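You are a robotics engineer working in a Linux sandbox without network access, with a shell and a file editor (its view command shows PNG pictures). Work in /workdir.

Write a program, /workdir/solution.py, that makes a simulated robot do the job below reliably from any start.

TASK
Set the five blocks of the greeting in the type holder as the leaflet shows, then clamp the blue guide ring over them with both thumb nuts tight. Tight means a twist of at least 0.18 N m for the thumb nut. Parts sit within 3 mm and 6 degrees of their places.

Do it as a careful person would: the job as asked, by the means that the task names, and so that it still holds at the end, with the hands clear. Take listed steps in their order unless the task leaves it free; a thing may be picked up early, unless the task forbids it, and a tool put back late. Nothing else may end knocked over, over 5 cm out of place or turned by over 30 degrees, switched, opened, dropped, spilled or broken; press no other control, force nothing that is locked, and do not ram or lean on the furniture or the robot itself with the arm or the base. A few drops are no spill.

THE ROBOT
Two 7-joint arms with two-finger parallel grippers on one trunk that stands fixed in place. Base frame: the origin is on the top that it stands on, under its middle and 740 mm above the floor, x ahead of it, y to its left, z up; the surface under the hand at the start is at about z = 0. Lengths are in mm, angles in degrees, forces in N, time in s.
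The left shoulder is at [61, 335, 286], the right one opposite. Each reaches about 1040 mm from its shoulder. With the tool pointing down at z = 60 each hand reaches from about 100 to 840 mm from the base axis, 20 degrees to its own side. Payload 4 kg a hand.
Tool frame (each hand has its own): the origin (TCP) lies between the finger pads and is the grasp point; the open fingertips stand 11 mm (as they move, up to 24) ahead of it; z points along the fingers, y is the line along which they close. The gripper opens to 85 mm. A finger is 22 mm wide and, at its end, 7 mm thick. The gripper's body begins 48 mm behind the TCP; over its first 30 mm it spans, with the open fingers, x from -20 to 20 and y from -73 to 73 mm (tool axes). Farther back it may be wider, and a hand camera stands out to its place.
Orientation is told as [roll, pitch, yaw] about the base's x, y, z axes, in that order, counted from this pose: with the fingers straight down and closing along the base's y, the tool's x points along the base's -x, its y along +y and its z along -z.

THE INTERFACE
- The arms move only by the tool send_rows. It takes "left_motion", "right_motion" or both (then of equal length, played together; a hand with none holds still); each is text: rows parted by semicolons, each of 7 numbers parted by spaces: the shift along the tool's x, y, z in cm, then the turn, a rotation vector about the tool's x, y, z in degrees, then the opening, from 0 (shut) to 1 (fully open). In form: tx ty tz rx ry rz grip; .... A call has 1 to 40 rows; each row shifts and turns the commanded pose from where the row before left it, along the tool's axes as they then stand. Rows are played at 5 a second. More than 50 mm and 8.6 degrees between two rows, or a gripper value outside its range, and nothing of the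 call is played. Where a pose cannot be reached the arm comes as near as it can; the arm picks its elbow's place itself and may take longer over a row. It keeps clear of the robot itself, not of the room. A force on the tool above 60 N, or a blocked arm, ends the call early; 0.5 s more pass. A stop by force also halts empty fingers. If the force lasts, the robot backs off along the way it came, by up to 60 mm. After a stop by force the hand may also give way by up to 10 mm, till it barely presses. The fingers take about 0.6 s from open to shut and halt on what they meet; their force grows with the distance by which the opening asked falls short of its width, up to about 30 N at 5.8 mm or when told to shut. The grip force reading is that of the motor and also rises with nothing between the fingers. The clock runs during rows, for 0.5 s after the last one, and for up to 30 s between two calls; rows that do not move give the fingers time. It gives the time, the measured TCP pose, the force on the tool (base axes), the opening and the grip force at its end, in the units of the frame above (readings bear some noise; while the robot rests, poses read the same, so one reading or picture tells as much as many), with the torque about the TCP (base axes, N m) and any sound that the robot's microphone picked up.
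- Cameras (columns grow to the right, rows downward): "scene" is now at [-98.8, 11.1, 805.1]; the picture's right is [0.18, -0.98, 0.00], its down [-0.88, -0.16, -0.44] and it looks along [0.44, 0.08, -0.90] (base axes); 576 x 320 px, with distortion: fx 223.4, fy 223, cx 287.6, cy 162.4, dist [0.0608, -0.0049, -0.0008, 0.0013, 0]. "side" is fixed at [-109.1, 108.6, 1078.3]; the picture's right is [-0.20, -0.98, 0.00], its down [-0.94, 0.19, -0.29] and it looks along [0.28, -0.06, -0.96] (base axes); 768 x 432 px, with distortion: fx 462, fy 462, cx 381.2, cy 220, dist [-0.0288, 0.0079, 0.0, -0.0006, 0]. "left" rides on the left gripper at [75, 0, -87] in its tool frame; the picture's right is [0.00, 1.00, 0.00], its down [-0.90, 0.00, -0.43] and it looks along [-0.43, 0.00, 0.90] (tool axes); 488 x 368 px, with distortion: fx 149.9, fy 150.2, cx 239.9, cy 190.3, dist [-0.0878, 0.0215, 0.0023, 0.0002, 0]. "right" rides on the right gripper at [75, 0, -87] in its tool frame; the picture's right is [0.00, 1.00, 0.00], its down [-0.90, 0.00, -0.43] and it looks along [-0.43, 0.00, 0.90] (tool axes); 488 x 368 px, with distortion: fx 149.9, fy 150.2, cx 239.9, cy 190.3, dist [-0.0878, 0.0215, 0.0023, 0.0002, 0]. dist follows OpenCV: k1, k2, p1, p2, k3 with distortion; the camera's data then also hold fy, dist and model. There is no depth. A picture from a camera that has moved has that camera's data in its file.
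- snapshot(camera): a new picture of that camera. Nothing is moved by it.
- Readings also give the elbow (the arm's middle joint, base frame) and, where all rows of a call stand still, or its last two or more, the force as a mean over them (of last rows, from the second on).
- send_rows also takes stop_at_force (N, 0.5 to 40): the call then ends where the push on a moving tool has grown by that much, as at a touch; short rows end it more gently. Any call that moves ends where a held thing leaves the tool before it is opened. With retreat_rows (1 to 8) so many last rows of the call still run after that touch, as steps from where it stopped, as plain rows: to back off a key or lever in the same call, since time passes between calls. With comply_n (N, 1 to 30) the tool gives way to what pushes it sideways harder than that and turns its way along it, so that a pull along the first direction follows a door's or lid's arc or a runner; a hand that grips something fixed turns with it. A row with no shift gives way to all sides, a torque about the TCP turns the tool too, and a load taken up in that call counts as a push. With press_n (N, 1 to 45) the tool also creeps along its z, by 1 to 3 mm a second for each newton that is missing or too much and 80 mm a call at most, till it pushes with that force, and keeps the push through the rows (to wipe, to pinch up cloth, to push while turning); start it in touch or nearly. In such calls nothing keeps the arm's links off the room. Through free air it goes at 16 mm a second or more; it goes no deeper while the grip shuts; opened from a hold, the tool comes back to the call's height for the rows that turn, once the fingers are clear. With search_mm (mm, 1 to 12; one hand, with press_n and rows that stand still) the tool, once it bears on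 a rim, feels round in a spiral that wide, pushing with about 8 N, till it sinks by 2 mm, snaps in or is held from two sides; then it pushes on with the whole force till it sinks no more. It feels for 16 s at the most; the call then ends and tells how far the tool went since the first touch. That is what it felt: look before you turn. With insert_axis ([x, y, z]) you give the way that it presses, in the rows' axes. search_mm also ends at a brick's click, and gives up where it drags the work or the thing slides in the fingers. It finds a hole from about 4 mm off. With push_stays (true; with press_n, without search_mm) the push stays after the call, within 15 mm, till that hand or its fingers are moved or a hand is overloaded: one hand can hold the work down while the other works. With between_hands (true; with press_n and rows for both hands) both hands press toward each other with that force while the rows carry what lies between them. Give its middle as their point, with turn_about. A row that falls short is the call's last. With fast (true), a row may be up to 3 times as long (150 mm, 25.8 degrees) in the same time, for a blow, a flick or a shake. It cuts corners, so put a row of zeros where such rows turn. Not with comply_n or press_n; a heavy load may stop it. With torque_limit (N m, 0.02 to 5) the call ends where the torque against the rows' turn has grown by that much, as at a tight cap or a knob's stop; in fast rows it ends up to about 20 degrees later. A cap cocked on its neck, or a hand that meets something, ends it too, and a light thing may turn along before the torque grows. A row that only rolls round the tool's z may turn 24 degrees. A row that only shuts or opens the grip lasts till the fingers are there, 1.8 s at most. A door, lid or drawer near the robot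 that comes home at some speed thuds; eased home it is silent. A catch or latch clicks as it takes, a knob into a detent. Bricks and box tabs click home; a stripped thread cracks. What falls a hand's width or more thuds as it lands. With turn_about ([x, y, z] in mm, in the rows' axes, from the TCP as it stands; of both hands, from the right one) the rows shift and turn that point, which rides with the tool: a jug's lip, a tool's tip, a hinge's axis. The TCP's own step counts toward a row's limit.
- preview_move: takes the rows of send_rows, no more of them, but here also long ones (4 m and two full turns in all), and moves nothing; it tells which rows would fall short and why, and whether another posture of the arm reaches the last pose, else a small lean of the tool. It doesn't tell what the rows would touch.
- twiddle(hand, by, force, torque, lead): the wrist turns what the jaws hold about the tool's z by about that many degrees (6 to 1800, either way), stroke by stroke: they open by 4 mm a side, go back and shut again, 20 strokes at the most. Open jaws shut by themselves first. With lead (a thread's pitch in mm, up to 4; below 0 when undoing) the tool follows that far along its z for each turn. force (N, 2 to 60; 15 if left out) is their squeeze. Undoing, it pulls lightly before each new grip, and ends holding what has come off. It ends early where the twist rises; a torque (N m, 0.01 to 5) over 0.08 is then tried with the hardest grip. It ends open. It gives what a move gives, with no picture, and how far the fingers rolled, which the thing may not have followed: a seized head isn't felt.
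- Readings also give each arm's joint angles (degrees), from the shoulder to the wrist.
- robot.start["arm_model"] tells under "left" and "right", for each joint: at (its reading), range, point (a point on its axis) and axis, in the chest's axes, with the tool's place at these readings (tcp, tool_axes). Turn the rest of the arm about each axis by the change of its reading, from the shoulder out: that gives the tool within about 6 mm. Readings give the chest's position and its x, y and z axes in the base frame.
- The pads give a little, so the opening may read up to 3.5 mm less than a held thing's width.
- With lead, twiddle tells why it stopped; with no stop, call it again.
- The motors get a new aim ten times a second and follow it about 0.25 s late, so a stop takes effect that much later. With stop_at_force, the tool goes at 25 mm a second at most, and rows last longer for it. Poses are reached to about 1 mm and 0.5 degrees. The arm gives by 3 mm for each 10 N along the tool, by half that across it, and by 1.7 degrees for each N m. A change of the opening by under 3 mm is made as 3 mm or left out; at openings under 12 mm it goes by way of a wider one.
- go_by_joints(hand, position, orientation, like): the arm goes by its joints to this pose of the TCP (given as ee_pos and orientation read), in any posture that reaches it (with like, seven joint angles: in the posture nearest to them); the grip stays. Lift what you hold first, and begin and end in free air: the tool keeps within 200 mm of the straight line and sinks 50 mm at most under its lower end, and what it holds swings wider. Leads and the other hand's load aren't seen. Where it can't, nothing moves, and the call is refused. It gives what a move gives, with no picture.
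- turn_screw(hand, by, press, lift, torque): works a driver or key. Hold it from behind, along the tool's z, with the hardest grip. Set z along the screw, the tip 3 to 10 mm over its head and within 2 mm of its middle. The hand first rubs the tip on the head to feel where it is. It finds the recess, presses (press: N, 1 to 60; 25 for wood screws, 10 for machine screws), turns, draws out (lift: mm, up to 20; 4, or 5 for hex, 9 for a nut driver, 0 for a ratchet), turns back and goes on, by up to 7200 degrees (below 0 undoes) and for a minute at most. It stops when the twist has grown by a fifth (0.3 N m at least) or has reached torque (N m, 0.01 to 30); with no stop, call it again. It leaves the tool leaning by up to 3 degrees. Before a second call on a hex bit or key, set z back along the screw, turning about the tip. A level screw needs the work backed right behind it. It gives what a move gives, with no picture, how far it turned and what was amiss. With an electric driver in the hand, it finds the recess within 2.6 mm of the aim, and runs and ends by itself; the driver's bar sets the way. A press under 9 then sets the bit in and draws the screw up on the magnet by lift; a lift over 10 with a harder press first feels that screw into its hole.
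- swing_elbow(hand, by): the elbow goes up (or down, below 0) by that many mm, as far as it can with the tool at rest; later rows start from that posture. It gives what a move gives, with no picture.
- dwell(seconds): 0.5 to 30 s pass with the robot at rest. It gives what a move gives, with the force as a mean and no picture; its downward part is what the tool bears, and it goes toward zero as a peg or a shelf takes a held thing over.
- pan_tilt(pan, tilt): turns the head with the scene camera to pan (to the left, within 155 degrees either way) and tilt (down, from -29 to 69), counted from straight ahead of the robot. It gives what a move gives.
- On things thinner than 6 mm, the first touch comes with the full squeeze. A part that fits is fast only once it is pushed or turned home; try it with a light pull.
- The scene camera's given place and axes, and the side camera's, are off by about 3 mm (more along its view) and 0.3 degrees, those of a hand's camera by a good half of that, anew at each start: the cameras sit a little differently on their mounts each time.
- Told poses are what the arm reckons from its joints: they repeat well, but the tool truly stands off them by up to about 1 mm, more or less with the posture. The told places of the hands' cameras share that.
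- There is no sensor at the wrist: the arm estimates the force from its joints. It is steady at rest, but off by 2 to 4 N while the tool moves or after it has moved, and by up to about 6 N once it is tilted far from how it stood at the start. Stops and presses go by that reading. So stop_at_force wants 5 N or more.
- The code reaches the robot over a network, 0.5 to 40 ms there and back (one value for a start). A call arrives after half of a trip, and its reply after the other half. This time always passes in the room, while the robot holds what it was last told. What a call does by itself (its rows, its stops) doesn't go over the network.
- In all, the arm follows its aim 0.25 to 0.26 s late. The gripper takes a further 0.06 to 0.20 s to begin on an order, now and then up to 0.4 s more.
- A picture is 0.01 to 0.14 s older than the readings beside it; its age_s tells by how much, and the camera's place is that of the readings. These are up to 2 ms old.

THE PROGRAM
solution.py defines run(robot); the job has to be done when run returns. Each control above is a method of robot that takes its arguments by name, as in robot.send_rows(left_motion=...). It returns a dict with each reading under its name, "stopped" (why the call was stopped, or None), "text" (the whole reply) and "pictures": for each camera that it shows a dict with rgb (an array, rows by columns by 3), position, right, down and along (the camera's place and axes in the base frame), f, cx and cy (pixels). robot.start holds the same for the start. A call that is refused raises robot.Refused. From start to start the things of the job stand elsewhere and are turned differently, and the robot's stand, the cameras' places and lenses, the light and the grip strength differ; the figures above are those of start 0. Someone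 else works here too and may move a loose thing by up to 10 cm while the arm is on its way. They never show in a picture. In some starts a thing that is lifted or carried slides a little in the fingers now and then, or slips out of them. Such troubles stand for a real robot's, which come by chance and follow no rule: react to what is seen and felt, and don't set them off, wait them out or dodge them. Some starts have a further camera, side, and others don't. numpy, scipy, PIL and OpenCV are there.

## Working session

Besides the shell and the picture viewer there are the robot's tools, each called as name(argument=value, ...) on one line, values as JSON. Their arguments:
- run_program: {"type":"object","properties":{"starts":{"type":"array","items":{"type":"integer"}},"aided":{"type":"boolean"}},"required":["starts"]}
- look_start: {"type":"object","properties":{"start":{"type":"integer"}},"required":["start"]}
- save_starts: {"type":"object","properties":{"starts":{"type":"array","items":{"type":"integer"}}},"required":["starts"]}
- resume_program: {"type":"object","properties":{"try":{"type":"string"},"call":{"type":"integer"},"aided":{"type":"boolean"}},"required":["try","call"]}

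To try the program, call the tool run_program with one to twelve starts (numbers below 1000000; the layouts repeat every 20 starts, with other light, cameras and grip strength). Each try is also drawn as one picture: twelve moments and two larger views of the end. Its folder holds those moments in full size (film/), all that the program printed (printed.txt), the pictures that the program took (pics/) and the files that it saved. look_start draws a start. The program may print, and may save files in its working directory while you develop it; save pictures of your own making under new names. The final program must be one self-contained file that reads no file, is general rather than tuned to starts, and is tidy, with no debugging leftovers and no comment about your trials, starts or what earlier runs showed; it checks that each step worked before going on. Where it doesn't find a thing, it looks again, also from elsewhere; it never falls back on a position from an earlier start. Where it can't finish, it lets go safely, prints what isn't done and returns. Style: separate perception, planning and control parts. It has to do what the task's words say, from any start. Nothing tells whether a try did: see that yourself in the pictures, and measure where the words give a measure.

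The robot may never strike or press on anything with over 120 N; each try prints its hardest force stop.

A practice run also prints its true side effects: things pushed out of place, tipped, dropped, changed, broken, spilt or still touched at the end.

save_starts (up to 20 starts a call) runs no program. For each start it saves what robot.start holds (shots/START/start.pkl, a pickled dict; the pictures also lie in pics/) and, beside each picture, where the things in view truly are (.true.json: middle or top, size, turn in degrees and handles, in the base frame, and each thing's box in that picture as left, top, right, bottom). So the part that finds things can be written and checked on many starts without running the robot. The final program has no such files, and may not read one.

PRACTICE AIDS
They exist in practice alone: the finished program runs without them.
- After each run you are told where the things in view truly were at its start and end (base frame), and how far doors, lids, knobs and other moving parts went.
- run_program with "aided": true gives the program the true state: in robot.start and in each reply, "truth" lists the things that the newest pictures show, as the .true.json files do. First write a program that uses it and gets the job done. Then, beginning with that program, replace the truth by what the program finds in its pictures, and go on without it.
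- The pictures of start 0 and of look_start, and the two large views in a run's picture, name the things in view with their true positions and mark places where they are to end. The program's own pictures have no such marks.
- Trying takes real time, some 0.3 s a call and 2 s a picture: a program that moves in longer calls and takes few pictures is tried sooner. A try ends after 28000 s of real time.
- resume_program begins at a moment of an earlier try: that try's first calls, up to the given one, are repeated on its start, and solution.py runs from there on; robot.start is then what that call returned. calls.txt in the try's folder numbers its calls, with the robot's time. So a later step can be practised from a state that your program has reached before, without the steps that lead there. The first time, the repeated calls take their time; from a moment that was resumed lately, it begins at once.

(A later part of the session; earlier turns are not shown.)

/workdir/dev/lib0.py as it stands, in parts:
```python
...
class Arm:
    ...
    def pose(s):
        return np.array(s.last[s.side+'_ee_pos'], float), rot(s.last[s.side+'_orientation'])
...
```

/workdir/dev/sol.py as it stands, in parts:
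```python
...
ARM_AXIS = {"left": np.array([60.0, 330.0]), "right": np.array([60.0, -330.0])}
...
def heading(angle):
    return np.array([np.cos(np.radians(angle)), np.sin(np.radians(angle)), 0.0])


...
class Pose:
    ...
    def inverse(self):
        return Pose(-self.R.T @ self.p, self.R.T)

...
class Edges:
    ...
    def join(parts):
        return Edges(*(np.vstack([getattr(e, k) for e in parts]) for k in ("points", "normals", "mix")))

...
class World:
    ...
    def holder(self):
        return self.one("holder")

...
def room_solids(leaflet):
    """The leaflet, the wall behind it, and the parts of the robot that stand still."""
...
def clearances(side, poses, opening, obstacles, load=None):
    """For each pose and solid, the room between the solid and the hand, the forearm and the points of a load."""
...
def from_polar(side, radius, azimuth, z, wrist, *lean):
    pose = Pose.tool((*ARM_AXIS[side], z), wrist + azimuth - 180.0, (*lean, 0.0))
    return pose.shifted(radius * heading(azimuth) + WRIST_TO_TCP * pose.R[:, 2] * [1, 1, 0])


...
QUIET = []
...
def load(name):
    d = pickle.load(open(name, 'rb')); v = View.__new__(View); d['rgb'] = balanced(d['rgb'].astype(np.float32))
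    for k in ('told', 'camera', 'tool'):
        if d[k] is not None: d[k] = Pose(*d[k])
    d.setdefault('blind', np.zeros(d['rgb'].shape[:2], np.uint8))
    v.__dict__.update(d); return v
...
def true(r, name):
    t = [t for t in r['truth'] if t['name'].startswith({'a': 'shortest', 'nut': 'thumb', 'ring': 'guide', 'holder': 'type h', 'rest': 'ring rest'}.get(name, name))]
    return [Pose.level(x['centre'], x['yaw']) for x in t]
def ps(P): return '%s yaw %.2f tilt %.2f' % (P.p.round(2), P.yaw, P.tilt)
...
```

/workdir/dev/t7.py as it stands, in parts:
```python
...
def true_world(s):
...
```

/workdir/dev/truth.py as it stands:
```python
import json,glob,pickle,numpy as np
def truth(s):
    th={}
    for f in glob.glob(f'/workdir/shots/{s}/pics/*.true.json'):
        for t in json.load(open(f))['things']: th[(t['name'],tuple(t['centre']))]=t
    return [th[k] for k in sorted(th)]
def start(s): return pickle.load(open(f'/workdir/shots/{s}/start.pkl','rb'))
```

```bash
cd /workdir && cat src/n_cell.py src/o_skills.py
```

```text
# ======================================================================================
# Control: both arms and the cameras
# ======================================================================================

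def hover(arm, tool, opening):
    """The pose above this one at which the hand and its load pass over everything."""
    return raised(tool, opening, SAFE_HEIGHT, arm.load_points, UP if arm.load else way_out(tool))


class Cell:
    """Lets one arm work while the other is out of the way, and keeps the picture of the world fresh."""

    def __init__(self, robot):
        self.robot = robot
        self.arms = {side: Arm(robot, side) for side in ARM_AXIS}
        self.fixed_cameras = [name for name in robot.start["pictures"] if name not in ARM_AXIS]
        self.head = robot.start["head pan, tilt"]
        self.world = None
        self.last_side = None

    def fixed_views(self):
        return [View(self.robot.snapshot(camera=name)["pictures"][name]) for name in self.fixed_cameras]

    def head_views(self):
        """Pictures of the scene camera with the head turned to both sides."""
        for pan in (self.head[0] + 30, self.head[0] - 30):
            self.robot.pan_tilt(pan=float(pan), tilt=60.0)
            yield View(self.robot.snapshot(camera="scene")["pictures"]["scene"])
        self.robot.pan_tilt(pan=float(self.head[0]), tilt=float(min(self.head[1], 68.9)))

    def find_room(self):
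        views = [View(picture) for picture in self.robot.start["pictures"].values()]
        leaflet = find_leaflet(views) or find_leaflet(views + list(self.head_views()))
        if leaflet is None:
            raise GiveUp("the leaflet is not to be seen")
        self.world = World(leaflet)
        for view in views:
            self.world.observe_table(view)

    def obstacles(self, arm):
        return solids(self.world) + self.arms[other(arm.side)].solids()

    def travel(self, arm, goals):
        """Go to the first of the poses that there is a way to."""
        return any(arm.travel(goal, self.obstacles(arm)) for goal in itertools.islice(goals, 6))

    def park(self, arm):
        if not arm.parked:
            arm.parked = self.travel(arm, parking_poses(arm.side, arm.aim, arm.wrist, self.world))

    def park_both(self):
        for side in sorted(ARM_AXIS, key=lambda side: side != self.last_side):
            self.park(self.arms[side])

    def use(self, side):
        self.park(self.arms[other(side)])
        self.last_side = side
        return self.arms[side]

    def look(self, arm):
        view = arm.snapshot()
        log_view(view)  #dbg
        if arm.load:
            view.hide([(view.tool @ arm.load.hold)(points) for points in hulls(arm.load.kind)])
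        self.world.observe(view, arm.load and arm.load.kind)
        return view

    def overview(self, wide=False):
        self.park_both()
        for view in self.fixed_views() + (list(self.head_views()) if wide else []):
            self.world.observe(view)

    def inspect(self, point, side=None, wrist=None, aside=30.0):
        """Take a close picture of a point. Gives the view, or None."""
        def unhandiness(name):
            distance = apart(point, ARM_AXIS[name])
            return not 170 < distance < 760, self.arms[name].mount is None, name != self.last_side, abs(distance - HANDY_RADIUS)

        for name in [side] if side else sorted(ARM_AXIS, key=unhandiness):
            arm = self.arms[name]
            poses = list(itertools.islice(viewpoints(name, arm.aim, arm.wrist, point, self.world, wrist, aside), 0, 40, 7))
            if not poses:
                continue
            if arm.load:
                poses = [hover(arm, pose, arm.opening) for pose in poses]
            elif arm.asked_opening < FULL_OPENING:
                arm.grip(FULL_OPENING)
            if self.travel(self.use(name), poses):
                return self.look(arm)
        return None

    def views_round(self, point, side=None, wrist=None):
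        """Close pictures of a point: a steep one, and then one from each of three sides."""
        steep = self.inspect(point, side, wrist)
        if steep:
            yield steep
            arm = self.arms[self.last_side]
            wrists = (110, 0, -110) if arm.wrist > 0 else (-110, 0, 110)
            yield from filter(None, (self.inspect(point, arm.side, turned, 85.0) for turned in wrists))

    def examine(self, point, views):
        views = list(views)
        if len(views) > 1:
            self.world.sort_out(views, point)

    def follow_hints(self, visits):
        """Look closely at the things that have only been seen from afar, the likeliest first. Yields after each."""
        world = self.world

        def hints():
            return [t for t in world.things if t.view is None and t.kind != "rest" and not t.placed]

        def dullness(hint):
            here = self.arms[self.last_side].pose.p if self.last_side else world.leaflet.p
            interest = min(hint.sureness, 1.5) + 2.5 * hint.astray + {"holder": 5.0, "ring": 1.5}.get(hint.kind, 0.0)
            return hint.visits + apart(hint.pose.p, here) / 500 + apart(hint.pose.p, world.leaflet.p) // 600 - interest

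        for _ in range(30):
            hint = min((t for t in hints() if t.visits < visits), key=dullness, default=None)
            if hint is None:
                return
            note("hint", hint.kind, hint.pose.p.round(), hint.visits, round(hint.sureness, 2), hint.astray)  #dbg
            point = hint.pose.p
            views = self.views_round(point, wrist=(None, 100, -100, 0)[hint.visits % 4])
            hint.visits += 1
            steep = next(views, None)
            if steep and hint in hints() and hint.kind != "holder" and (world.fallen or hint.visits > 2):
                self.examine(point, [steep, *views])
            yield

    def ways_to_look(self):
        """Looks from ever more places. Yields after each."""
        yield from self.follow_hints(1 if self.world.fallen else 2)
        self.overview()
        yield from self.follow_hints(3)
        if self.world.holder:
            self.examine(self.world.holder.pose.p, self.views_round(self.world.holder.pose.p))
            yield
        self.world.forget(self.world.fallen)
        self.overview(wide=True)
        yield from self.follow_hints(4)
        for depth, sign in ((90, 1), (260, -1), (430, 1)):
            for along in np.linspace(-380, 380, 5) * sign:
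                point = self.world.leaflet((along, -depth, 0))
                if self.world.on_table(point, 0.0) and self.inspect(point):
                    yield
                    yield from self.follow_hints(3)

    def search(self):
        """Look till the holder and all the parts are accounted for."""
        world = self.world
        if world.missing and all(world.missing for _ in self.ways_to_look()):
            raise GiveUp(f"not found: {', '.join(world.missing)}")
        world.forget([t for t in world.things if t.kind in PARTS and not t.placed and t.view is None])

    def calibrate(self, arm):
        """Learn how the camera sits on the hand from three views of the holder."""
        wrists = (100, 0, -100) if arm.wrist > 0 else (-100, 0, 100)
        views = list(filter(None, (self.inspect(self.world.holder.pose.p, arm.side, wrist) for wrist in wrists)))
        if len(views) > 1:
            mount, fit = fit_mount(views, holder_shape, level_at(self.world.holder.pose, 0.0))
            note("mount", mount, ps(fit.pose), round(fit.share, 2), fit.count)  #dbg
            if fit.share > 0.65 and np.abs(mount[:3]).max() < 7:
                arm.mount = mount
                self.world.move_holder(fit.pose, views[-1])
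                return
        raise Setback("the holder could not be measured")


# ======================================================================================
# Control: taking things and setting them down
# ======================================================================================

RING_IN_HAND = np.array([3.0, 3.0, 3.0, 3.0, 3.0, 3.0])


def lift_clear(arm):
    rise = hover(arm, arm.aim, arm.opening).p - arm.aim.p
    if rise[2] > 0.5:
        slow = arm.aim.shifted(rise * min(10.0 / rise[2], 1.0))
        arm.follow(arm.steps(arm.aim, slow, 4.0) + arm.steps(slow, arm.aim.shifted(rise), 12.0))


def slide(a, b):
    """How far two holds differ; a degree counts as half a millimetre."""
    return np.linalg.norm(a.step_to(b) / [1, 1, 1, 2, 2, 2])


def measure_load(arm, view, limit):
    """Where a picture shows the held thing in the hand; None unless that is within a limit of where it should be."""
    kind, expected = arm.load.kind, view.tool @ arm.load.hold
    if kind == "ring":
        pose = fit_ring([view.blinded(0)], expected, RING_IN_HAND)
    else:
        likeness, shift = find_mark(view, kind, expected, 8.0)
        note("likeness", round(likeness, 2))  #dbg
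        pose = expected @ Pose(shift) if likeness > 0.5 else None
    note("in hand", kind, pose and arm.load.hold.step_to(view.tool.inverse() @ pose).round(2))  #dbg
    return view.tool.inverse() @ pose if pose and slide(expected, pose) < limit else None


def check_hold(arm, view, ring_limit=2.2):
    """Gives the load's pose in the hand. A picture tells all of that for the ring, but little for a
    block or a nut: when they have slid, they have to be set down and taken anew."""
    hold = measure_load(arm, view, ring_limit if arm.load.kind == "ring" else 1.2)
    if hold is None:
        raise Setback(f"the {arm.load.kind} has slid in the fingers")
    return hold


def check_grip(arm):
    if arm.opening < arm.load.grasp.width - 3.0:
        raise Setback(f"the {arm.load.kind} has left the fingers")


def take(arm, thing, grasp):
    """From above a thing, go down and grip it."""
    tool = thing.pose @ grasp.tool
    way = way_out(tool)
    arm.through(hover(arm, tool, grasp.opening))
    if arm.lower(arm.aim.p[2] - tool.p[2], 12.0 * thing.astray, way=way) and arm.pose.p[2] > tool.p[2] + 1.5:
        raise Setback(f"the fingers met something over the {thing.kind}")
    if abs(arm.pose.p[2] - tool.p[2]) > 0.6:
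        arm.through(arm.aim.shifted(way * 4), arm.aim.shifted(way * 0.7 * (tool.p[2] - arm.pose.p[2])))
    arm.grip(0.0)
    note("grip", thing.kind, arm.opening, tool.step_to(arm.pose).round(1))  #dbg
    if not -2.5 < arm.opening - grasp.width < 1.2:
        arm.grip(grasp.opening)
        raise Setback(f"the grip on the {thing.kind} is not as wide as it should be")
    hold = grasp.tool.inverse()
    hold.p[::2] = arm.pose.inverse()(thing.pose.p)[::2]
    arm.load = Load(thing.kind, grasp, hold, thing.astray)


def release(arm):
    """Open the fingers and go up. Gives the pose in which the thing was let go."""
    pose = arm.pose @ arm.load.hold
    arm.grip(arm.load.grasp.release)
    arm.load = None
    lift_clear(arm)
    return pose


def set_down(cell, arm, planned=()):
    """Put the held thing on the table, in the first pose, planned or near by, that can be reached and is seen to be free."""
    load, world = arm.load, cell.world
    near = planned[0].p if planned else arm.pose.p
    for target in itertools.islice(itertools.chain(planned, drop_off(arm.side, load.kind, load.grasp, near, world)), 24):
        tool = target @ load.hold.inverse()

        def has_room():
            return is_free(world, load.kind, target, solids(world), 4.0) and can_set_down(arm.side, target, load.grasp, solids(world))

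        if has_room() and cell.travel(arm, [hover(arm, tool, arm.opening)]) and cell.look(arm) and has_room():
            arm.lower(arm.aim.p[2] - tool.p[2] + 3.0, 14.0)
            note("set down", load.kind, (arm.pose.p[2] - tool.p[2]).round(1))  #dbg
            pose = release(arm)
            world.things.append(Thing(load.kind, pose if load.astray else level_at(pose, target.p[2]), astray=load.astray))
            return
    raise Setback(f"no place to set the {load.kind} down")


def slide_holder(cell, arm, move):
    take(arm, move.thing, move.grasp)
    arm.through(move.target @ move.grasp.tool, step=4.0, angle=1.5)
    lag = arm.aim.step_to(arm.pose)
    arm.through(arm.aim.nudged(lag * [1, 1, 0, 0, 0, 1]))
    cell.world.move_holder(level_at(release(arm), 0.0), None)


# ======================================================================================
# Control: putting things into their seats
# ======================================================================================

NUT_OPENING = 2 * NUT_RADIUS + 13
PUSH = 1.3                  # how far the hand is sent past a wall, to bring a block against it
PECKS = [radius * heading(angle) for radius, angles in ((0.0, [0]), (0.6, (0, 180, 90, 270)), (1.2, range(45, 405, 45)), (1.8, range(0, 360, 40)))
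         for angle in angles]


def bring_to_holder(cell, arm, seat):
    """Carry the load over its seat, and measure it and the holder in one picture. The seat is in the holder's frame."""
    world, load = cell.world, arm.load
    for _ in range(4):
        before = world.holder.pose
        tool = before @ seat @ load.hold.inverse()
        ahead = tool.R[:, 0] * [-1, -1, 0]
        if not cell.travel(arm, (hover(arm, tool, arm.opening).shifted(ahead * by) for by in (35.0, 15.0, 0.0))):
            raise Setback("no way to the holder")
        view = cell.look(arm)
        check_grip(arm)
        hold, load.hold = load.hold, check_hold(arm, view, 15.0)
        if slide(hold, load.hold) > 2.2:
            load.grasp = replace(load.grasp, tool=load.hold.inverse())
            continue
        if world.holder.view is not view:
            cell.inspect(world.holder.pose.p, arm.side)
        if world.holder.view is None:
            break
        if apart(before.p, world.holder.pose.p) < 8 and abs(wrap(before.yaw - world.holder.pose.yaw)) < 5:
            if can_seat(arm.side, load.kind, world.holder.pose @ seat, load.grasp, round_holder(world)):
                return
            break
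    raise Setback("the holder is not where it can be filled")


def line_up(arm, tool, tolerance):
    """Bring the hand exactly to a pose just above the holder, and see that its load has stayed put."""
    arm.settle(tool, tolerance)
    view = arm.snapshot()
    log_view(view)  #dbg
    check_hold(arm, view)


class Slot:
    """Tool poses that put the held block at a shift from its slot, with its foot at a height."""

    def __init__(self, arm, holder):
        self.arm, self.hold = arm, arm.load.hold
        self.origin = holder @ Pose((*SLOTS[arm.load.kind], BLOCK_HEIGHT / 2))

    def block(self, x, y, height):
        return self.origin @ Pose((x, y, height))

    def __call__(self, x, y, height):
        return self.block(x, y, height) @ self.hold.inverse()

    @property
    def place(self):
        """The held block's shift, and the height of its foot."""
        return self.origin.inverse()((self.arm.pose @ self.hold).p)

    def shift(self, x, y, z=0.0):
        return self.arm.aim.shifted(self.origin.R @ [x, y, z])

    def lower_to(self, height, slow=8.0, step=1.5):
        self.arm.lower(self.place[2] - height, slow, step=step)
        note("height", self.place.round(1))  #dbg
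        return self.place[2]


def seat_outer_block(arm, slot, alone):
    """A block of the top or bottom row goes in with room to spare, and is then pushed into its corner.
    The second of a row comes ever nearer to its neighbour, till it gets past the pocket's rim."""
    out_x, out_y = np.sign(SLOTS[arm.load.kind])
    x, y = out_x * (-2.0 if alone else 1.5), -2.0 * out_y
    arm.through(slot(x, y, SAFE_HEIGHT))
    line_up(arm, slot(x, y, POCKET_FLOOR + BLOCK_HEIGHT + 3), 0.8)
    if not alone:
        if slot.lower_to(PLATE_TOP + 5, 0.0) > PLATE_TOP + 8:
            raise Setback("a block caught on its neighbour")
        for nearer in (0.2, -0.35, -0.9, -1.45):
            arm.settle(slot(out_x * nearer, y, PLATE_TOP + 2.5), 0.3)
            if slot.lower_to(PLATE_TOP - 4, step=0.7) < PLATE_TOP - 2.5:
                break
        else:
            raise Setback("a block finds no room beside its neighbour")
    if slot.lower_to(POCKET_FLOOR - 2.5, 6.0) > POCKET_FLOOR + 3.5:
        raise Setback("a block caught on the pocket's rim")
    push = POCKET_PLAY + PUSH
    arm.through(slot.shift(0, 0, 1.0), slot.shift((out_x * push - x) * alone, out_y * push - y, 1.0), step=1.0)
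    note("pushed", slot.place.round(1), arm.reply[arm.side + "_wrist_force"])  #dbg
    release(arm)


def seat_last_block(cell, arm, slot):
    """The middle row fills the gap: it is worked in edge first, and let go when it is in the pocket."""
    tops, spare = POCKET_FLOOR + BLOCK_HEIGHT, 3.0
    sign = wedge_sides(arm.side, slot.block(0, 0, POCKET_FLOOR), arm.load.grasp, round_holder(cell.world))[0]

    def tilted(y, height, share=1.0):
        return wedged(slot.block(0, sign * y, height), sign, share) @ slot.hold.inverse()

    arm.through(slot(0, 0, SAFE_HEIGHT), tilted(POCKET_PLAY - spare, tops + 12), angle=4.0)
    line_up(arm, tilted(POCKET_PLAY - spare, tops + 3), 0.6)
    start = arm.pose.p[2]
    felt = arm.lower(8.5)
    depth = start - arm.pose.p[2] - 3
    note("wedge", felt, round(depth, 1))  #dbg
    if depth < 0.5:
        raise Setback("the last block finds no gap")
    offset = tilted(POCKET_PLAY - spare, tops - depth).step_to(arm.aim)
    height = tops - depth + (0.8 if felt else 3.0)
    arm.through(*(tilted(y, height).nudged(offset) for y in (POCKET_PLAY - spare, POCKET_PLAY + 1.0)), step=1.0)
    arm.follow([tilted(POCKET_PLAY + 1.0, height, share).nudged(offset) for share in np.linspace(0.9, 0, 10)])
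    note("upright", slot.place.round(1), arm.reply[arm.side + "_wrist_force"])  #dbg
    if slot.lower_to(tops - 7) > tops - 5:
        raise Setback("the last block caught on its neighbours")
    above = slot.shift(0, -sign * (POCKET_PLAY + 1.0), PLATE_TOP + 1.5 - slot.place[2])
    for x in (0.0, 0.6, -0.6, 1.2, -1.2, 0.3, -0.3, 1.8, -1.8):
        start = above.shifted(slot.origin.R[:, 0] * x)
        arm.through(start.shifted(UP * 4), start, step=3.0)
        if slot.lower_to(PLATE_TOP - 2.2) < PLATE_TOP - 1.3:
            release(arm)
            return
    raise Setback("the last block caught on the pocket's rim")


def feel_top(arm, point):
    """Press with shut fingers on a face that should be at this point. Gives how much higher it is."""
    yaw = arm.aim.yaw_and_lean()[0]
    arm.grip(0.0)
    start = max(point[2] + 13, SAFE_HEIGHT - 12)
    arm.through(Pose.tool((*point[:2], start + finger_reach(0.0)), yaw))
    arm.lower(start - point[2] + 2.5, 15.0, 8.0)
    excess = arm.pose.p[2] - finger_reach(0.0) - point[2]
    note("pressed", round(excess, 1))  #dbg
    lift_clear(arm)
    return excess


def peck(arm, tool, above, depth, needed):
    """Come down over a seat at one small shift after another, till the load goes on by `needed`. Tells whether it did."""
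    arm.through(hover(arm, tool, arm.opening))
    line_up(arm, tool.shifted(UP * above), 0.35)
    centre = arm.aim
    for count, shift in enumerate(PECKS):
        if count:
            start = centre.shifted(tool.R @ shift * [1, 1, 0])
            arm.through(arm.aim.shifted(UP * (centre.p[2] + 3 - arm.aim.p[2])), start.shifted(UP * 3), start, step=4.0)
        arm.lower(depth, depth)
        note("peck", shift[:2].round(1), tool.step_to(arm.pose).round(1))  #dbg
        if centre.p[2] - arm.pose.p[2] > needed:
            return True
    return False


def seat_ring(arm, target):
    tool = target @ arm.load.hold.inverse()
    above = STUD_TOP - COLLAR_TOP + 2.5
    if not peck(arm, tool, above, above + 2.0, 8.0):
        raise Setback("the ring does not go onto the studs")
    for shift in PECKS[1:10]:
        if arm.pose.p[2] - tool.p[2] < 2.2:
            release(arm)
            return
        arm.through(tool.shifted(UP * 7 + tool.R @ shift * [1, 1, 0]), step=3.0)
        arm.lower(9.0)
        note("wiggle", shift[:2].round(1), tool.step_to(arm.pose).round(1))  #dbg
    raise Setback("the ring does not go down over the blocks")


def turn_tight(arm, lowest):
    """Turn the nut in the fingers down till the twist has twice shown that it is tight. Tells whether it has."""
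    tight = []
    while sum(tight) < 2 and len(tight) < 10 and arm.pose.p[2] > lowest:
        tight.append(arm.twiddle(120 if tight and tight[-1] else 1800) >= TIGHT_TWIST)
    arm.grip(NUT_OPENING)
    lift_clear(arm)
    return any(tight)


def unscrew(arm, tool):
    """Take the nut that lies at this tool pose off its stud. Tells whether it is in the fingers."""
    arm.grip(NUT_OPENING)
    arm.through(hover(arm, tool, NUT_OPENING), tool, step=5.0)
    for _ in range(6):
        arm.twiddle(-1800)
        if arm.opening < 2 * NUT_RADIUS + 1.2:
            arm.asked_opening = 0.0
            return True
    return False


def screw_on(arm, target):
    """Put the nut on its stud and turn it tight. It has to be felt right down on the ring, or it comes off again."""
    load, tool = arm.load, target @ arm.load.hold.inverse()
    above = STUD_TOP - COLLAR_TOP - RING_THICK + 2.5
    if not peck(arm, tool, above, above, 7.0):
        raise Setback("the nut does not go onto its stud")
    arm.load = None
    tight = turn_tight(arm, tool.p[2] - 2.5)
    excess = feel_top(arm, target(UP * NUT_HEIGHT / 2))
    if tight and abs(excess) < 2.5:
        return
    if not unscrew(arm, tool.shifted(UP * max(excess, 0.0))):
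        raise GiveUp("a nut neither comes tight nor off again")
    arm.load = load
    raise Setback("the nut does not come tight")
```

```bash
cd /workdir && ls runs | tail -5 && ls runs/018* | head -20 && grep -n "twiddle" runs/018*/*10*/printed.txt 2>/dev/null | cut -c1-330 | tail -14; cat dev/dbg.py dev/t22.py dev/sum.sh
```

```text
017_start7
018_start10
018_start11
018_start16
018_start8
runs/018_start10:
calls.txt
cp000.pkl
cp021.pkl
cp031.pkl
cp051.pkl
cp058.pkl
cp085.pkl
cp093.pkl
cp098.pkl
cp118.pkl
cp126.pkl
cp151.pkl
cp158.pkl
cp188.pkl
cp195.pkl
cp216.pkl
cp224.pkl
cp259.pkl
cp274.pkl


import pickle, time
np.set_printoptions(suppress=True, linewidth=200, precision=2)
QUIET = []
LOG = {'n': 0, 'calls': 0, 'truth': None, 't0': time.time(), 'robot': None}
def note(*a):
    if not QUIET: print('   [%d]' % LOG['calls'], *a)
def show(a, tag=''):
    r = a.reply; e = a.aim.step_to(a.pose)
    print('%-8s' % tag, a.pose.p.round(1), 'err', e.round(1), 'F', r[a.side+'_wrist_force'], 'w', a.opening, 'q', r[a.side+'_joint angles'], (a.stopped or '')[:90], r['t'])
def packed(v):
    d = dict(v.__dict__); d['rgb'] = d['rgb'].astype(np.float16); d.pop('masks', None)
    for k in ('told', 'camera', 'tool'):
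        if d[k] is not None: d[k] = (d[k].p, d[k].R)
    return d
def keep(v, name):
    pickle.dump(packed(v), open(name+'.pkl', 'wb')); return v
def load(name):
    d = pickle.load(open(name, 'rb')); v = View.__new__(View); d['rgb'] = balanced(d['rgb'].astype(np.float32))
    for k in ('told', 'camera', 'tool'):
        if d[k] is not None: d[k] = Pose(*d[k])
    d.setdefault('blind', np.zeros(d['rgb'].shape[:2], np.uint8))
    v.__dict__.update(d); return v
def log_view(v):
    v.truth = LOG['truth']
    keep(v, 'v%03d' % LOG['calls']); note('view', v.tool.p.round() if v.tool else '')
def true(r, name):
    t = [t for t in r['truth'] if t['name'].startswith({'a': 'shortest', 'nut': 'thumb', 'ring': 'guide', 'holder': 'type h', 'rest': 'ring rest'}.get(name, name))]
    return [Pose.level(x['centre'], x['yaw']) for x in t]
def ps(P): return '%s yaw %.2f tilt %.2f' % (P.p.round(2), P.yaw, P.tilt)
def report(world):
    note('leaflet', ps(world.leaflet))
    for t in world.things: note('thing', t.kind, ps(t.pose), t.view is not None, round(t.sureness, 2))
def flat(o):
    if isinstance(o, Pose): return ('Pose', o.p, o.R)
    if isinstance(o, View): return ('View',)
    if isinstance(o, (Thing, World, Arm, Load, Grasp, Cell, Job)): return ('obj', type(o).__name__, {k: flat(v) for k, v in o.__dict__.items() if k not in ('robot', 'reply', 'troubles')})
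    if isinstance(o, list): return [flat(v) for v in o]
    if isinstance(o, dict): return {k: flat(v) for k, v in o.items()}
    return o
def unflat(o, robot):
    if isinstance(o, tuple) and o and isinstance(o[0], str):
        if o[0] == 'Pose': return Pose(*o[1:])
        if o[0] == 'View': return View.__new__(View)
        if o[0] == 'obj':
            x = globals()[o[1]].__new__(globals()[o[1]]); x.__dict__.update({k: unflat(v, robot) for k, v in o[2].items()})
            if o[1] in ('Arm', 'Cell'): x.robot = robot
            if o[1] == 'Job': x.troubles = (Setback, robot.Refused)
            return x
    if isinstance(o, list): return [unflat(v, robot) for v in o]
    if isinstance(o, dict): return {k: unflat(v, robot) for k, v in o.items()}
    return o
def checkpoint(job):
    pickle.dump(flat(job), open('cp%03d.pkl' % LOG['calls'], 'wb')); print('== checkpoint', LOG['calls'], job.to_do[:1], 'real %.0f' % (time.time()-LOG['t0']))
class Counted:
    def __init__(self, robot): self.robot = robot; self.start = robot.start; self.Refused = robot.Refused
    def __getattr__(self, name):
        f = getattr(self.robot, name)
        def call(**k):
            LOG['calls'] += 1
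            r = f(**k)
            if r.get('stopped') and "row's line" not in r['stopped']: note('STOP', r['stopped'][:200])
            if name == 'snapshot' and r.get('truth'): LOG['truth'] = r['truth']
            for line in r.get('text', '').split('\n'):
                if any(w in line.lower() for w in ('sound', 'heard', 'thud', 'crack', 'click')): note('SOUND', line[:200])
            for key in r:
                if 'sound' in key or 'hear' in key or 'micro' in key: note('SOUND', key, r[key])
            return r
        return call
plain_run = run
def run(robot):
    plain_run(Counted(robot))
def peek(arm, tag=''):
    v = arm.snapshot(); log_view(v); note('peek', tag, arm.opening, arm.reply[arm.side + '_wrist_force'])
from t7 import *
QUIET.append(1)
class R:
    Refused=Exception
    def __init__(s,st): s.start=st
for s in range(20):
    w=true_world(s); S=start(s); arms={k:Arm(R(S),k) for k in ARM_AXIS}
    out='%2d '%s
    for side in ARM_AXIS:
        a=arms[side]; obst=solids(w)+arms[other(side)].solids()
        ps_=list(parking_poses(side,a.aim,a.wrist,w))
        ok=next((i for i,p in enumerate(ps_[:40]) if next(routes(side,a.aim,a.wrist,p,85,obst),None)),None)
        out+=' | %s %s cl %.0f n %3d first ok %s %s'%(side,a.pose.p.round(),clearances(side,[a.pose],85,room_solids(w.leaflet)).min(),len(ps_),ok,ps_[ok].p.round() if ok is not None else '')
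    print(out,flush=True)
#!/bin/bash
for d in runs/$1*; do echo "=== $d"; grep -E "Trying|STOP|SOUND|move |peck|wiggle|pressed|no way|mount|wedge|preview|one:|found|hint|sits|Error|Traceback|While" $d/printed.txt | grep -v "torque asked" | cut -c1-${2:-130} ; done
```

```bash
cd /workdir && grep -n "twiddle\|STOP\|pressed\|peck" runs/018_start10/printed.txt | cut -c1-420 | tail -24; tail -22 runs/018_start10/calls.txt | cut -c1-260
```

```text
264:   [245] peck [0. 0.] [-0.2 -0.1 13.   0.1 -0.2  0.1]
265:   [248] peck [0.6 0. ] [ 0.8  0.9  6.1 -0.   0.1  0.2]
266:   [249] twiddle [483.7 463.9  63.4] 38.8 405.0 ['fingers rolled: 940.0', 'strokes: 6']
267:   [250] twiddle [483.5 464.   61.9] 38.4 476.5 ['fingers rolled: 900.0', 'strokes: 6']
268:   [251] STOP the twist at the wrist rose to the torque asked for
269:   [251] twiddle [483.7 464.   61.8] 39.2 529.7 ['fingers rolled: 384.0', 'strokes: 5']
270:   [252] twiddle [484.1 463.9  62.1] 39.2 539.0 ['fingers rolled: 120.0', 'strokes: 2']
271:   [253] STOP the twist at the wrist rose to the torque asked for
272:   [253] twiddle [484.  463.6  62.7] 38.8 618.4 ['fingers rolled: 541.0', 'strokes: 8']
273:   [258] pressed -0.2
309:   [301] peck [0. 0.] [-0.8 -0.5 12.7 -0.2  0.  -0.1]
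310:   [304] peck [0.6 0. ] [ 0.3 -0.1 12.8 -0.2  0.  -0.1]
311:   [307] peck [-0.6  0. ] [-0.6 -0.3 12.9 -0.2  0.  -0.1]
312:   [310] peck [0.  0.6] [-0.2 -0.1 12.8 -0.2  0.  -0.1]
313:   [313] peck [-0.  -0.6] [-0.3  1.2  5.9 -0.1  0.1 -0.1]
314:   [314] twiddle [371.6 422.   62.4] 38.4 758.8 ['fingers rolled: 950.0', 'strokes: 6']
315:   [315] twiddle [371.4 422.5  60.1] 38.4 830.0 ['fingers rolled: 900.0', 'strokes: 6']
316:   [316] twiddle [371.3 422.4  61.8] 38.8 906.7 ['fingers rolled: 608.0', 'strokes: 7']
317:   [317] twiddle [371.1 421.6  64.4] 38.4 966.9 ['fingers rolled: 359.0', 'strokes: 8']
318:   [318] STOP the twist at the wrist rose to the torque asked for
319:   [318] twiddle [370.8 421.2  67. ] 38.8 1025.5 ['fingers rolled: 299.0', 'strokes: 8']
320:   [319] STOP the twist at the wrist rose to the torque asked for
321:   [319] twiddle [371.7 421.2  70. ] 38.8 1047.0 ['fingers rolled: 53.0', 'strokes: 2']
322:   [325] pressed -0.3
307 686.5 s send_rows
308 688.0 s send_rows
309 689.6 s send_rows
310 690.9 s send_rows
311 692.4 s send_rows
312 694.8 s send_rows
313 696.1 s send_rows
314 758.8 s twiddle
315 830.0 s twiddle
316 906.7 s twiddle
317 966.9 s twiddle
318 1025.5 s twiddle
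319 1047.0 s twiddle
320 1047.9 s send_rows
321 1049.0 s send_rows
322 1050.3 s send_rows
323 1051.3 s send_rows
324 1054.3 s send_rows
325 1055.4 s send_rows
326 1056.7 s send_rows
327 1056.8 s preview_move
328 1061.5 s send_rows
```

```bash
cd /workdir && python3 dev/t22.py; cat dev/t7.py | head -50
```

```text
 0  | left [526. 465. 289.] cl 75 n 335 first ok 0 [329. 599. 520.] | right [374. -34. 283.] cl 193 n 335 first ok 0 [ 278. -641.  520.]
 1  | left [356. 517. 340.] cl 225 n 335 first ok 0 [ 60. 710. 520.] | right [375.  30. 315.] cl 160 n 101 first ok 0 [ 404. -169.  520.]
 2  | left [540.  66. 326.] cl 64 n 335 first ok 0 [304. 621. 520.] | right [ 503. -291.  293.] cl 70 n 335 first ok 0 [ 304. -621.  520.]
 3  | left [497. 553. 285.] cl 285 n 335 first ok 0 [ -6. 704. 520.] | right [373.  46. 350.] cl 137 n  85 first ok 0 [ 371. -112.  520.]
 4  | left [436. 530. 265.] cl 278 n 335 first ok 0 [ -6. 704. 520.] | right [370.  69. 289.] cl 68 n  65 first ok 0 [329. -61. 520.]
 5  | left [439. 611. 253.] cl 286 n 335 first ok 0 [ -6. 704. 520.] | right [374.  47. 328.] cl 181 n 101 first ok 0 [ 404. -169.  520.]
 6  | left [446. 112. 322.] cl 194 n 335 first ok 0 [389. 520. 520.] | right [ 466. -281.  333.] cl 185 n 335 first ok 0 [ 126. -704.  520.]
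 7  | left [400. 555. 348.] cl 283 n 335 first ok 0 [ -6. 704. 520.] | right [372.  53. 306.] cl 105 n  76 first ok 0 [351. -86. 520.]
 8  | left [404. 494. 335.] cl 246 n 335 first ok 0 [ 27. 709. 520.] | right [370.  72. 346.] cl 178 n 101 first ok 0 [ 404. -169.  520.]
 9  | left [354. 514. 350.] cl 227 n 335 first ok 0 [ -6. 704. 520.] | right [374.  39. 293.] cl 184 n 335 first ok 0 [ 439. -363.  520.]
10  | left [424. 631. 328.] cl 287 n 335 first ok 0 [ -6. 704. 520.] | right [375.  29. 325.] cl 169 n 101 first ok 0 [ 404. -169.  520.]
11  | left [420. 466. 335.] cl 247 n 335 first ok 5 [ -6. 704. 520.] | right [375.  22. 306.] cl 46 n   0 first ok None 
12  | left [445. 509. 304.] cl 280 n 335 first ok 0 [ -6. 704. 520.] | right [372.  62. 285.] cl 120 n  84 first ok 0 [ 371. -112.  520.]
13  | left [374. 268. 338.] cl 185 n 335 first ok 0 [158. 697. 520.] | right [458. -51. 257.] cl 30 n  99 first ok 0 [ 404. -169.  520.]
14  | left [374. -41. 251.] cl 37 n   0 first ok None  | right [ 436. -451.  295.] cl 244 n 335 first ok 0 [  -6. -704.  520.]
15  | left [417. 468. 263.] cl 230 n 335 first ok 0 [ -6. 704. 520.] | right [376.   8. 281.] cl 88 n  85 first ok 0 [ 371. -112.  520.]
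16  | left [401. 601. 350.] cl 291 n 335 first ok 0 [ -6. 704. 520.] | right [377.   5. 257.] cl 25 n  72 first ok 0 [351. -86. 520.]
17  | left [458. 516. 284.] cl 289 n 335 first ok 1 [ -6. 704. 520.] | right [370.  69. 323.] cl 111 n  76 first ok 0 [351. -86. 520.]
18  | left [368.  79. 344.] cl 196 n 335 first ok 0 [304. 621. 520.] | right [ 357. -289.  337.] cl 166 n 335 first ok 0 [ 278. -641.  520.]
19  | left [467. 568. 255.] cl 286 n 335 first ok 0 [ -6. 704. 520.] | right [371.  60. 248.] cl 148 n  99 first ok 0 [ 404. -169.  520.]
from sol import *
from truth import truth, start
import time,sys
def true_world(s):
    T=truth(s); g=lambda n:[Pose.level(t['centre'],t['yaw']) for t in T if n in t['name']]
    w=World(g('leaflet')[0]@Pose([0,-96.5,-133]))
    S=start(s)
    for c,p in S['pictures'].items():
        w.table |= ndimage.binary_opening(View(p).mask_at("table", table_map(20.0)) > 0.9, np.ones((3, 3)))
    w.table = ndimage.binary_closing(w.table, np.ones((5,5)))
    def add(k,p,z): p.p[2]=z; w.things.append(Thing(k,p))
    add('holder',g('holder')[0],0); add('ring',g('guide')[0],18); add('rest',g('rest')[0],0)
    for k in SLOTS: add(k,g({'a':'shortest'}.get(k,k))[0],11.5)
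    for p in g('nut'): add('nut',Pose(p.p),7.5)
    return w
if __name__=='__main__':
  for s in map(int,sys.argv[1:]) if sys.argv[1:] else range(20):
    w=true_world(s); t=time.time()
    opts=sorted((burden(side,w.holder.pose@Pose.level((0,0,0),k),w),side,k) for side in ARM_AXIS for k in (0,180))
    _,main,k=opts[0]; w.holder.pose=w.holder.pose@Pose.level((0,0,0),k)
    out='%2d %s %s t%.1f'%(s,main,[(round(b,1),sd[0]) for b,sd,_ in opts],time.time()-t)
    if not is_workable(main,w.holder.pose,w):
        t=time.time(); m=holder_slide(main,main,w) or holder_slide(other(main),main,w)
        if m: out+=' SLIDE %s %s t%.1f'%(m.side[0],w.holder.pose.step_to(m.target)[[0,1,5]].round(),time.time()-t); w.holder.pose=m.target
        else: out+=' NO SLIDE'; print(out); continue
    for kind in (*SLOTS,'ring','nut','nut'):
        th=w.one(kind); t=time.time(); out+=' | '+kind
        for i in range(3):
            m=next_move(main,th,w)
            if m is None: out+=' NONE'; break
            lean=np.linalg.norm(m.grasp.tool.yaw_and_lean()[1])
            if not m.final: out+=' R(%s,%d,w%d)'%(m.side[0],lean,m.grasp.width)
            elif lean>1: out+=' lean%d'%lean
            th.pose=m.target
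            if m.final: break
        th.placed=True
        if time.time()-t>1: out+=' t%.1f'%(time.time()-t)
    print(out,flush=True)
```

```bash
cd /workdir && cat > dev/t23.py <<'EOF'
from t7 import *
QUIET.append(1)
for s,side in ((11,'right'),(14,'left'),(4,'right')):
    w=true_world(s); obst=room_solids(w.leaflet)
    print(s, ps(w.leaflet), 'holder', w.holder.pose.p.round(), 'foot in leaflet frame', w.leaflet.inverse()(np.r_[ARM_AXIS[side],0]).round())
    for r,z,ln in ((300,520,15),(240,520,15),(300,620,15),(380,520,15),(240,560,0)):
        best=[]
        for az in range(-100,101,10):
            c=[clearances(side,[from_polar(side,r,az,z,t,*(ln*heading(az-90))[:2])],85,obst)[0] for t in range(-120,121,30)]
            k=max(c,key=min); best.append('%d:%d(%d)'%(az,k.min(),k.argmin()))
        print('  ',r,z,ln,' '.join(best))
EOF
python3 dev/t23.py; python3 - <<'EOF'
import json
print([ (t['name'], t.get('centre'), t.get('size')) for t in json.load(open('/workdir/shots/11/pics/'+[f for f in __import__('os').listdir('/workdir/shots/11/pics') if f.endswith('scene.true.json')][0]))][:20])
EOF
```

```text
11 [604.97 253.92   0.  ] yaw -140.00 tilt 0.00 holder [433. 255.   0.] foot in leaflet frame [793.  97.   0.]
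   300 520 15 -100:-189(8) -90:-240(8) -80:-286(8) -70:-321(8) -60:-344(8) -50:-355(8) -40:-344(8) -30:-321(8) -20:-286(8) -10:-240(8) 0:-189(8) 10:-138(8) 20:-83(8) 30:-24(8) 40:22(8) 50:24(8) 60:25(8) 70:26(8) 80:27(8) 90:23(3) 100:-33(3)
   240 520 15 -100:-150(8) -90:-194(8) -80:-234(8) -70:-265(8) -60:-285(8) -50:-295(8) -40:-285(8) -30:-265(8) -20:-234(8) -10:-194(8) 0:-150(8) 10:-108(8) 20:-62(8) 30:-13(8) 40:22(8) 50:13(8) 60:5(8) 70:-3(8) 80:-10(8) 90:-17(8) 100:-22(8)
   300 620 15 -100:-189(8) -90:-240(8) -80:-286(8) -70:-321(8) -60:-344(8) -50:-355(8) -40:-344(8) -30:-321(8) -20:-286(8) -10:-240(8) 0:-189(8) 10:-138(8) 20:-83(8) 30:-24(8) 40:22(8) 50:35(8) 60:48(8) 70:60(8) 80:70(8) 90:23(3) 100:-36(3)
   380 520 15 -100:-240(8) -90:-301(8) -80:-355(8) -70:-396(8) -60:-423(8) -50:-435(8) -40:-423(8) -30:-396(8) -20:-355(8) -10:-301(8) 0:-240(8) 10:-178(8) 20:-110(8) 30:-37(8) 40:22(8) 50:38(8) 60:53(8) 70:68(8) 80:81(8) 90:29(3) 100:-34(3)
   240 560 0 -100:-117(8) -90:-146(8) -80:-177(8) -70:-202(8) -60:-220(8) -50:-228(8) -40:-220(8) -30:-202(8) -20:-177(8) -10:-146(8) 0:-117(8) 10:-83(8) 20:-45(8) 30:-4(8) 40:22(8) 50:18(8) 60:13(8) 70:8(8) 80:4(8) 90:1(8) 100:-1(8)
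14 [ 401.69 -101.83    0.  ] yaw -41.00 tilt 0.00 holder [ 238. -512.    0.] foot in leaflet frame [-541.  102.    0.]
   300 520 15 -100:-33(3) -90:23(8) -80:22(8) -70:21(8) -60:20(8) -50:19(8) -40:18(8) -30:-34(8) -20:-93(8) -10:-148(8) 0:-198(8) 10:-250(8) 20:-295(8) 30:-329(8) 40:-351(8) 50:-359(8) 60:-347(8) 70:-323(8) 80:-287(8) 90:-240(8) 100:-189(8)
   240 520 15 -100:-26(8) -90:-21(8) -80:-14(8) -70:-7(8) -60:1(8) -50:10(8) -40:19(8) -30:-23(8) -20:-72(8) -10:-117(8) 0:-159(8) 10:-203(8) 20:-242(8) 30:-272(8) 40:-291(8) 50:-299(8) 60:-288(8) 70:-267(8) 80:-235(8) 90:-194(8) 100:-151(8)
   300 620 15 -100:-36(3) -90:23(3) -80:65(8) -70:54(8) -60:42(8) -50:29(8) -40:16(8) -30:-34(8) -20:-93(8) -10:-148(8) 0:-198(8) 10:-250(8) 20:-295(8) 30:-329(8) 40:-351(8) 50:-359(8) 60:-347(8) 70:-323(8) 80:-287(8) 90:-240(8) 100:-189(8)
   380 520 15 -100:-34(3) -90:29(3) -80:75(8) -70:62(8) -60:47(8) -50:32(8) -40:16(8) -30:-50(8) -20:-122(8) -10:-190(8) 0:-250(8) 10:-312(8) 20:-365(8) 30:-404(8) 40:-430(8) 50:-439(8) 60:-426(8) 70:-398(8) 80:-355(8) 90:-300(8) 100:-239(8)
   240 560 0 -100:-6(8) -90:-3(8) -80:0(8) -70:4(8) -60:9(8) -50:13(8) -40:18(8) -30:-13(8) -20:-53(8) -10:-91(8) 0:-125(8) 10:-154(8) 20:-184(8) 30:-209(8) 40:-226(8) 50:-232(8) 60:-223(8) 70:-205(8) 80:-178(8) 90:-148(8) 100:-118(8)
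4 [484.29 217.57   0.  ] yaw -132.00 tilt 0.00 holder [333. 446.   0.] foot in leaflet frame [691.  51.   0.]
   300 520 15 -100:-103(8) -90:-152(8) -80:-204(8) -70:-248(8) -60:-281(8) -50:-302(8) -40:-308(8) -30:-295(8) -20:-269(8) -10:-232(8) 0:-184(8) 10:-133(8) 20:-82(8) 30:-25(8) 40:33(8) 50:69(8) 60:70(8) 70:71(8) 80:72(8) 90:23(3) 100:-33(3)
   240 520 15 -100:-71(8) -90:-112(8) -80:-157(8) -70:-195(8) -60:-224(8) -50:-242(8) -40:-248(8) -30:-236(8) -20:-214(8) -10:-181(8) 0:-139(8) 10:-96(8) 20:-54(8) 30:-7(8) 40:42(8) 50:67(8) 60:58(8) 70:49(8) 80:41(8) 90:32(3) 100:-10(3)
   300 620 15 -100:-103(8) -90:-152(8) -80:-204(8) -70:-248(8) -60:-281(8) -50:-302(8) -40:-308(8) -30:-295(8) -20:-269(8) -10:-232(8) 0:-184(8) 10:-133(8) 20:-82(8) 30:-25(8) 40:33(8) 50:71(8) 60:84(8) 70:96(8) 80:78(3) 90:23(3) 100:-36(3)
   380 520 15 -100:-145(8) -90:-205(8) -80:-267(8) -70:-319(8) -60:-357(8) -50:-381(8) -40:-388(8) -30:-373(8) -20:-343(8) -10:-300(8) 0:-243(8) 10:-182(8) 20:-119(8) 30:-50(8) 40:22(8) 50:72(8) 60:87(8) 70:102(8) 80:83(3) 90:29(3) 100:-34(3)
   240 560 0 -100:-44(8) -90:-77(8) -80:-106(8) -70:-136(8) -60:-160(8) -50:-176(8) -40:-181(8) -30:-171(8) -20:-152(8) -10:-125(8) 0:-95(8) 10:-64(8) 20:-29(8) 30:8(8) 40:49(8) 50:67(8) 60:63(8) 70:58(8) 80:53(8) 90:43(3) 100:8(3)Traceback (most recent call last):
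  File "<stdin>", line 2, in <module>
TypeError: string indices must be integers, not 'str'
```

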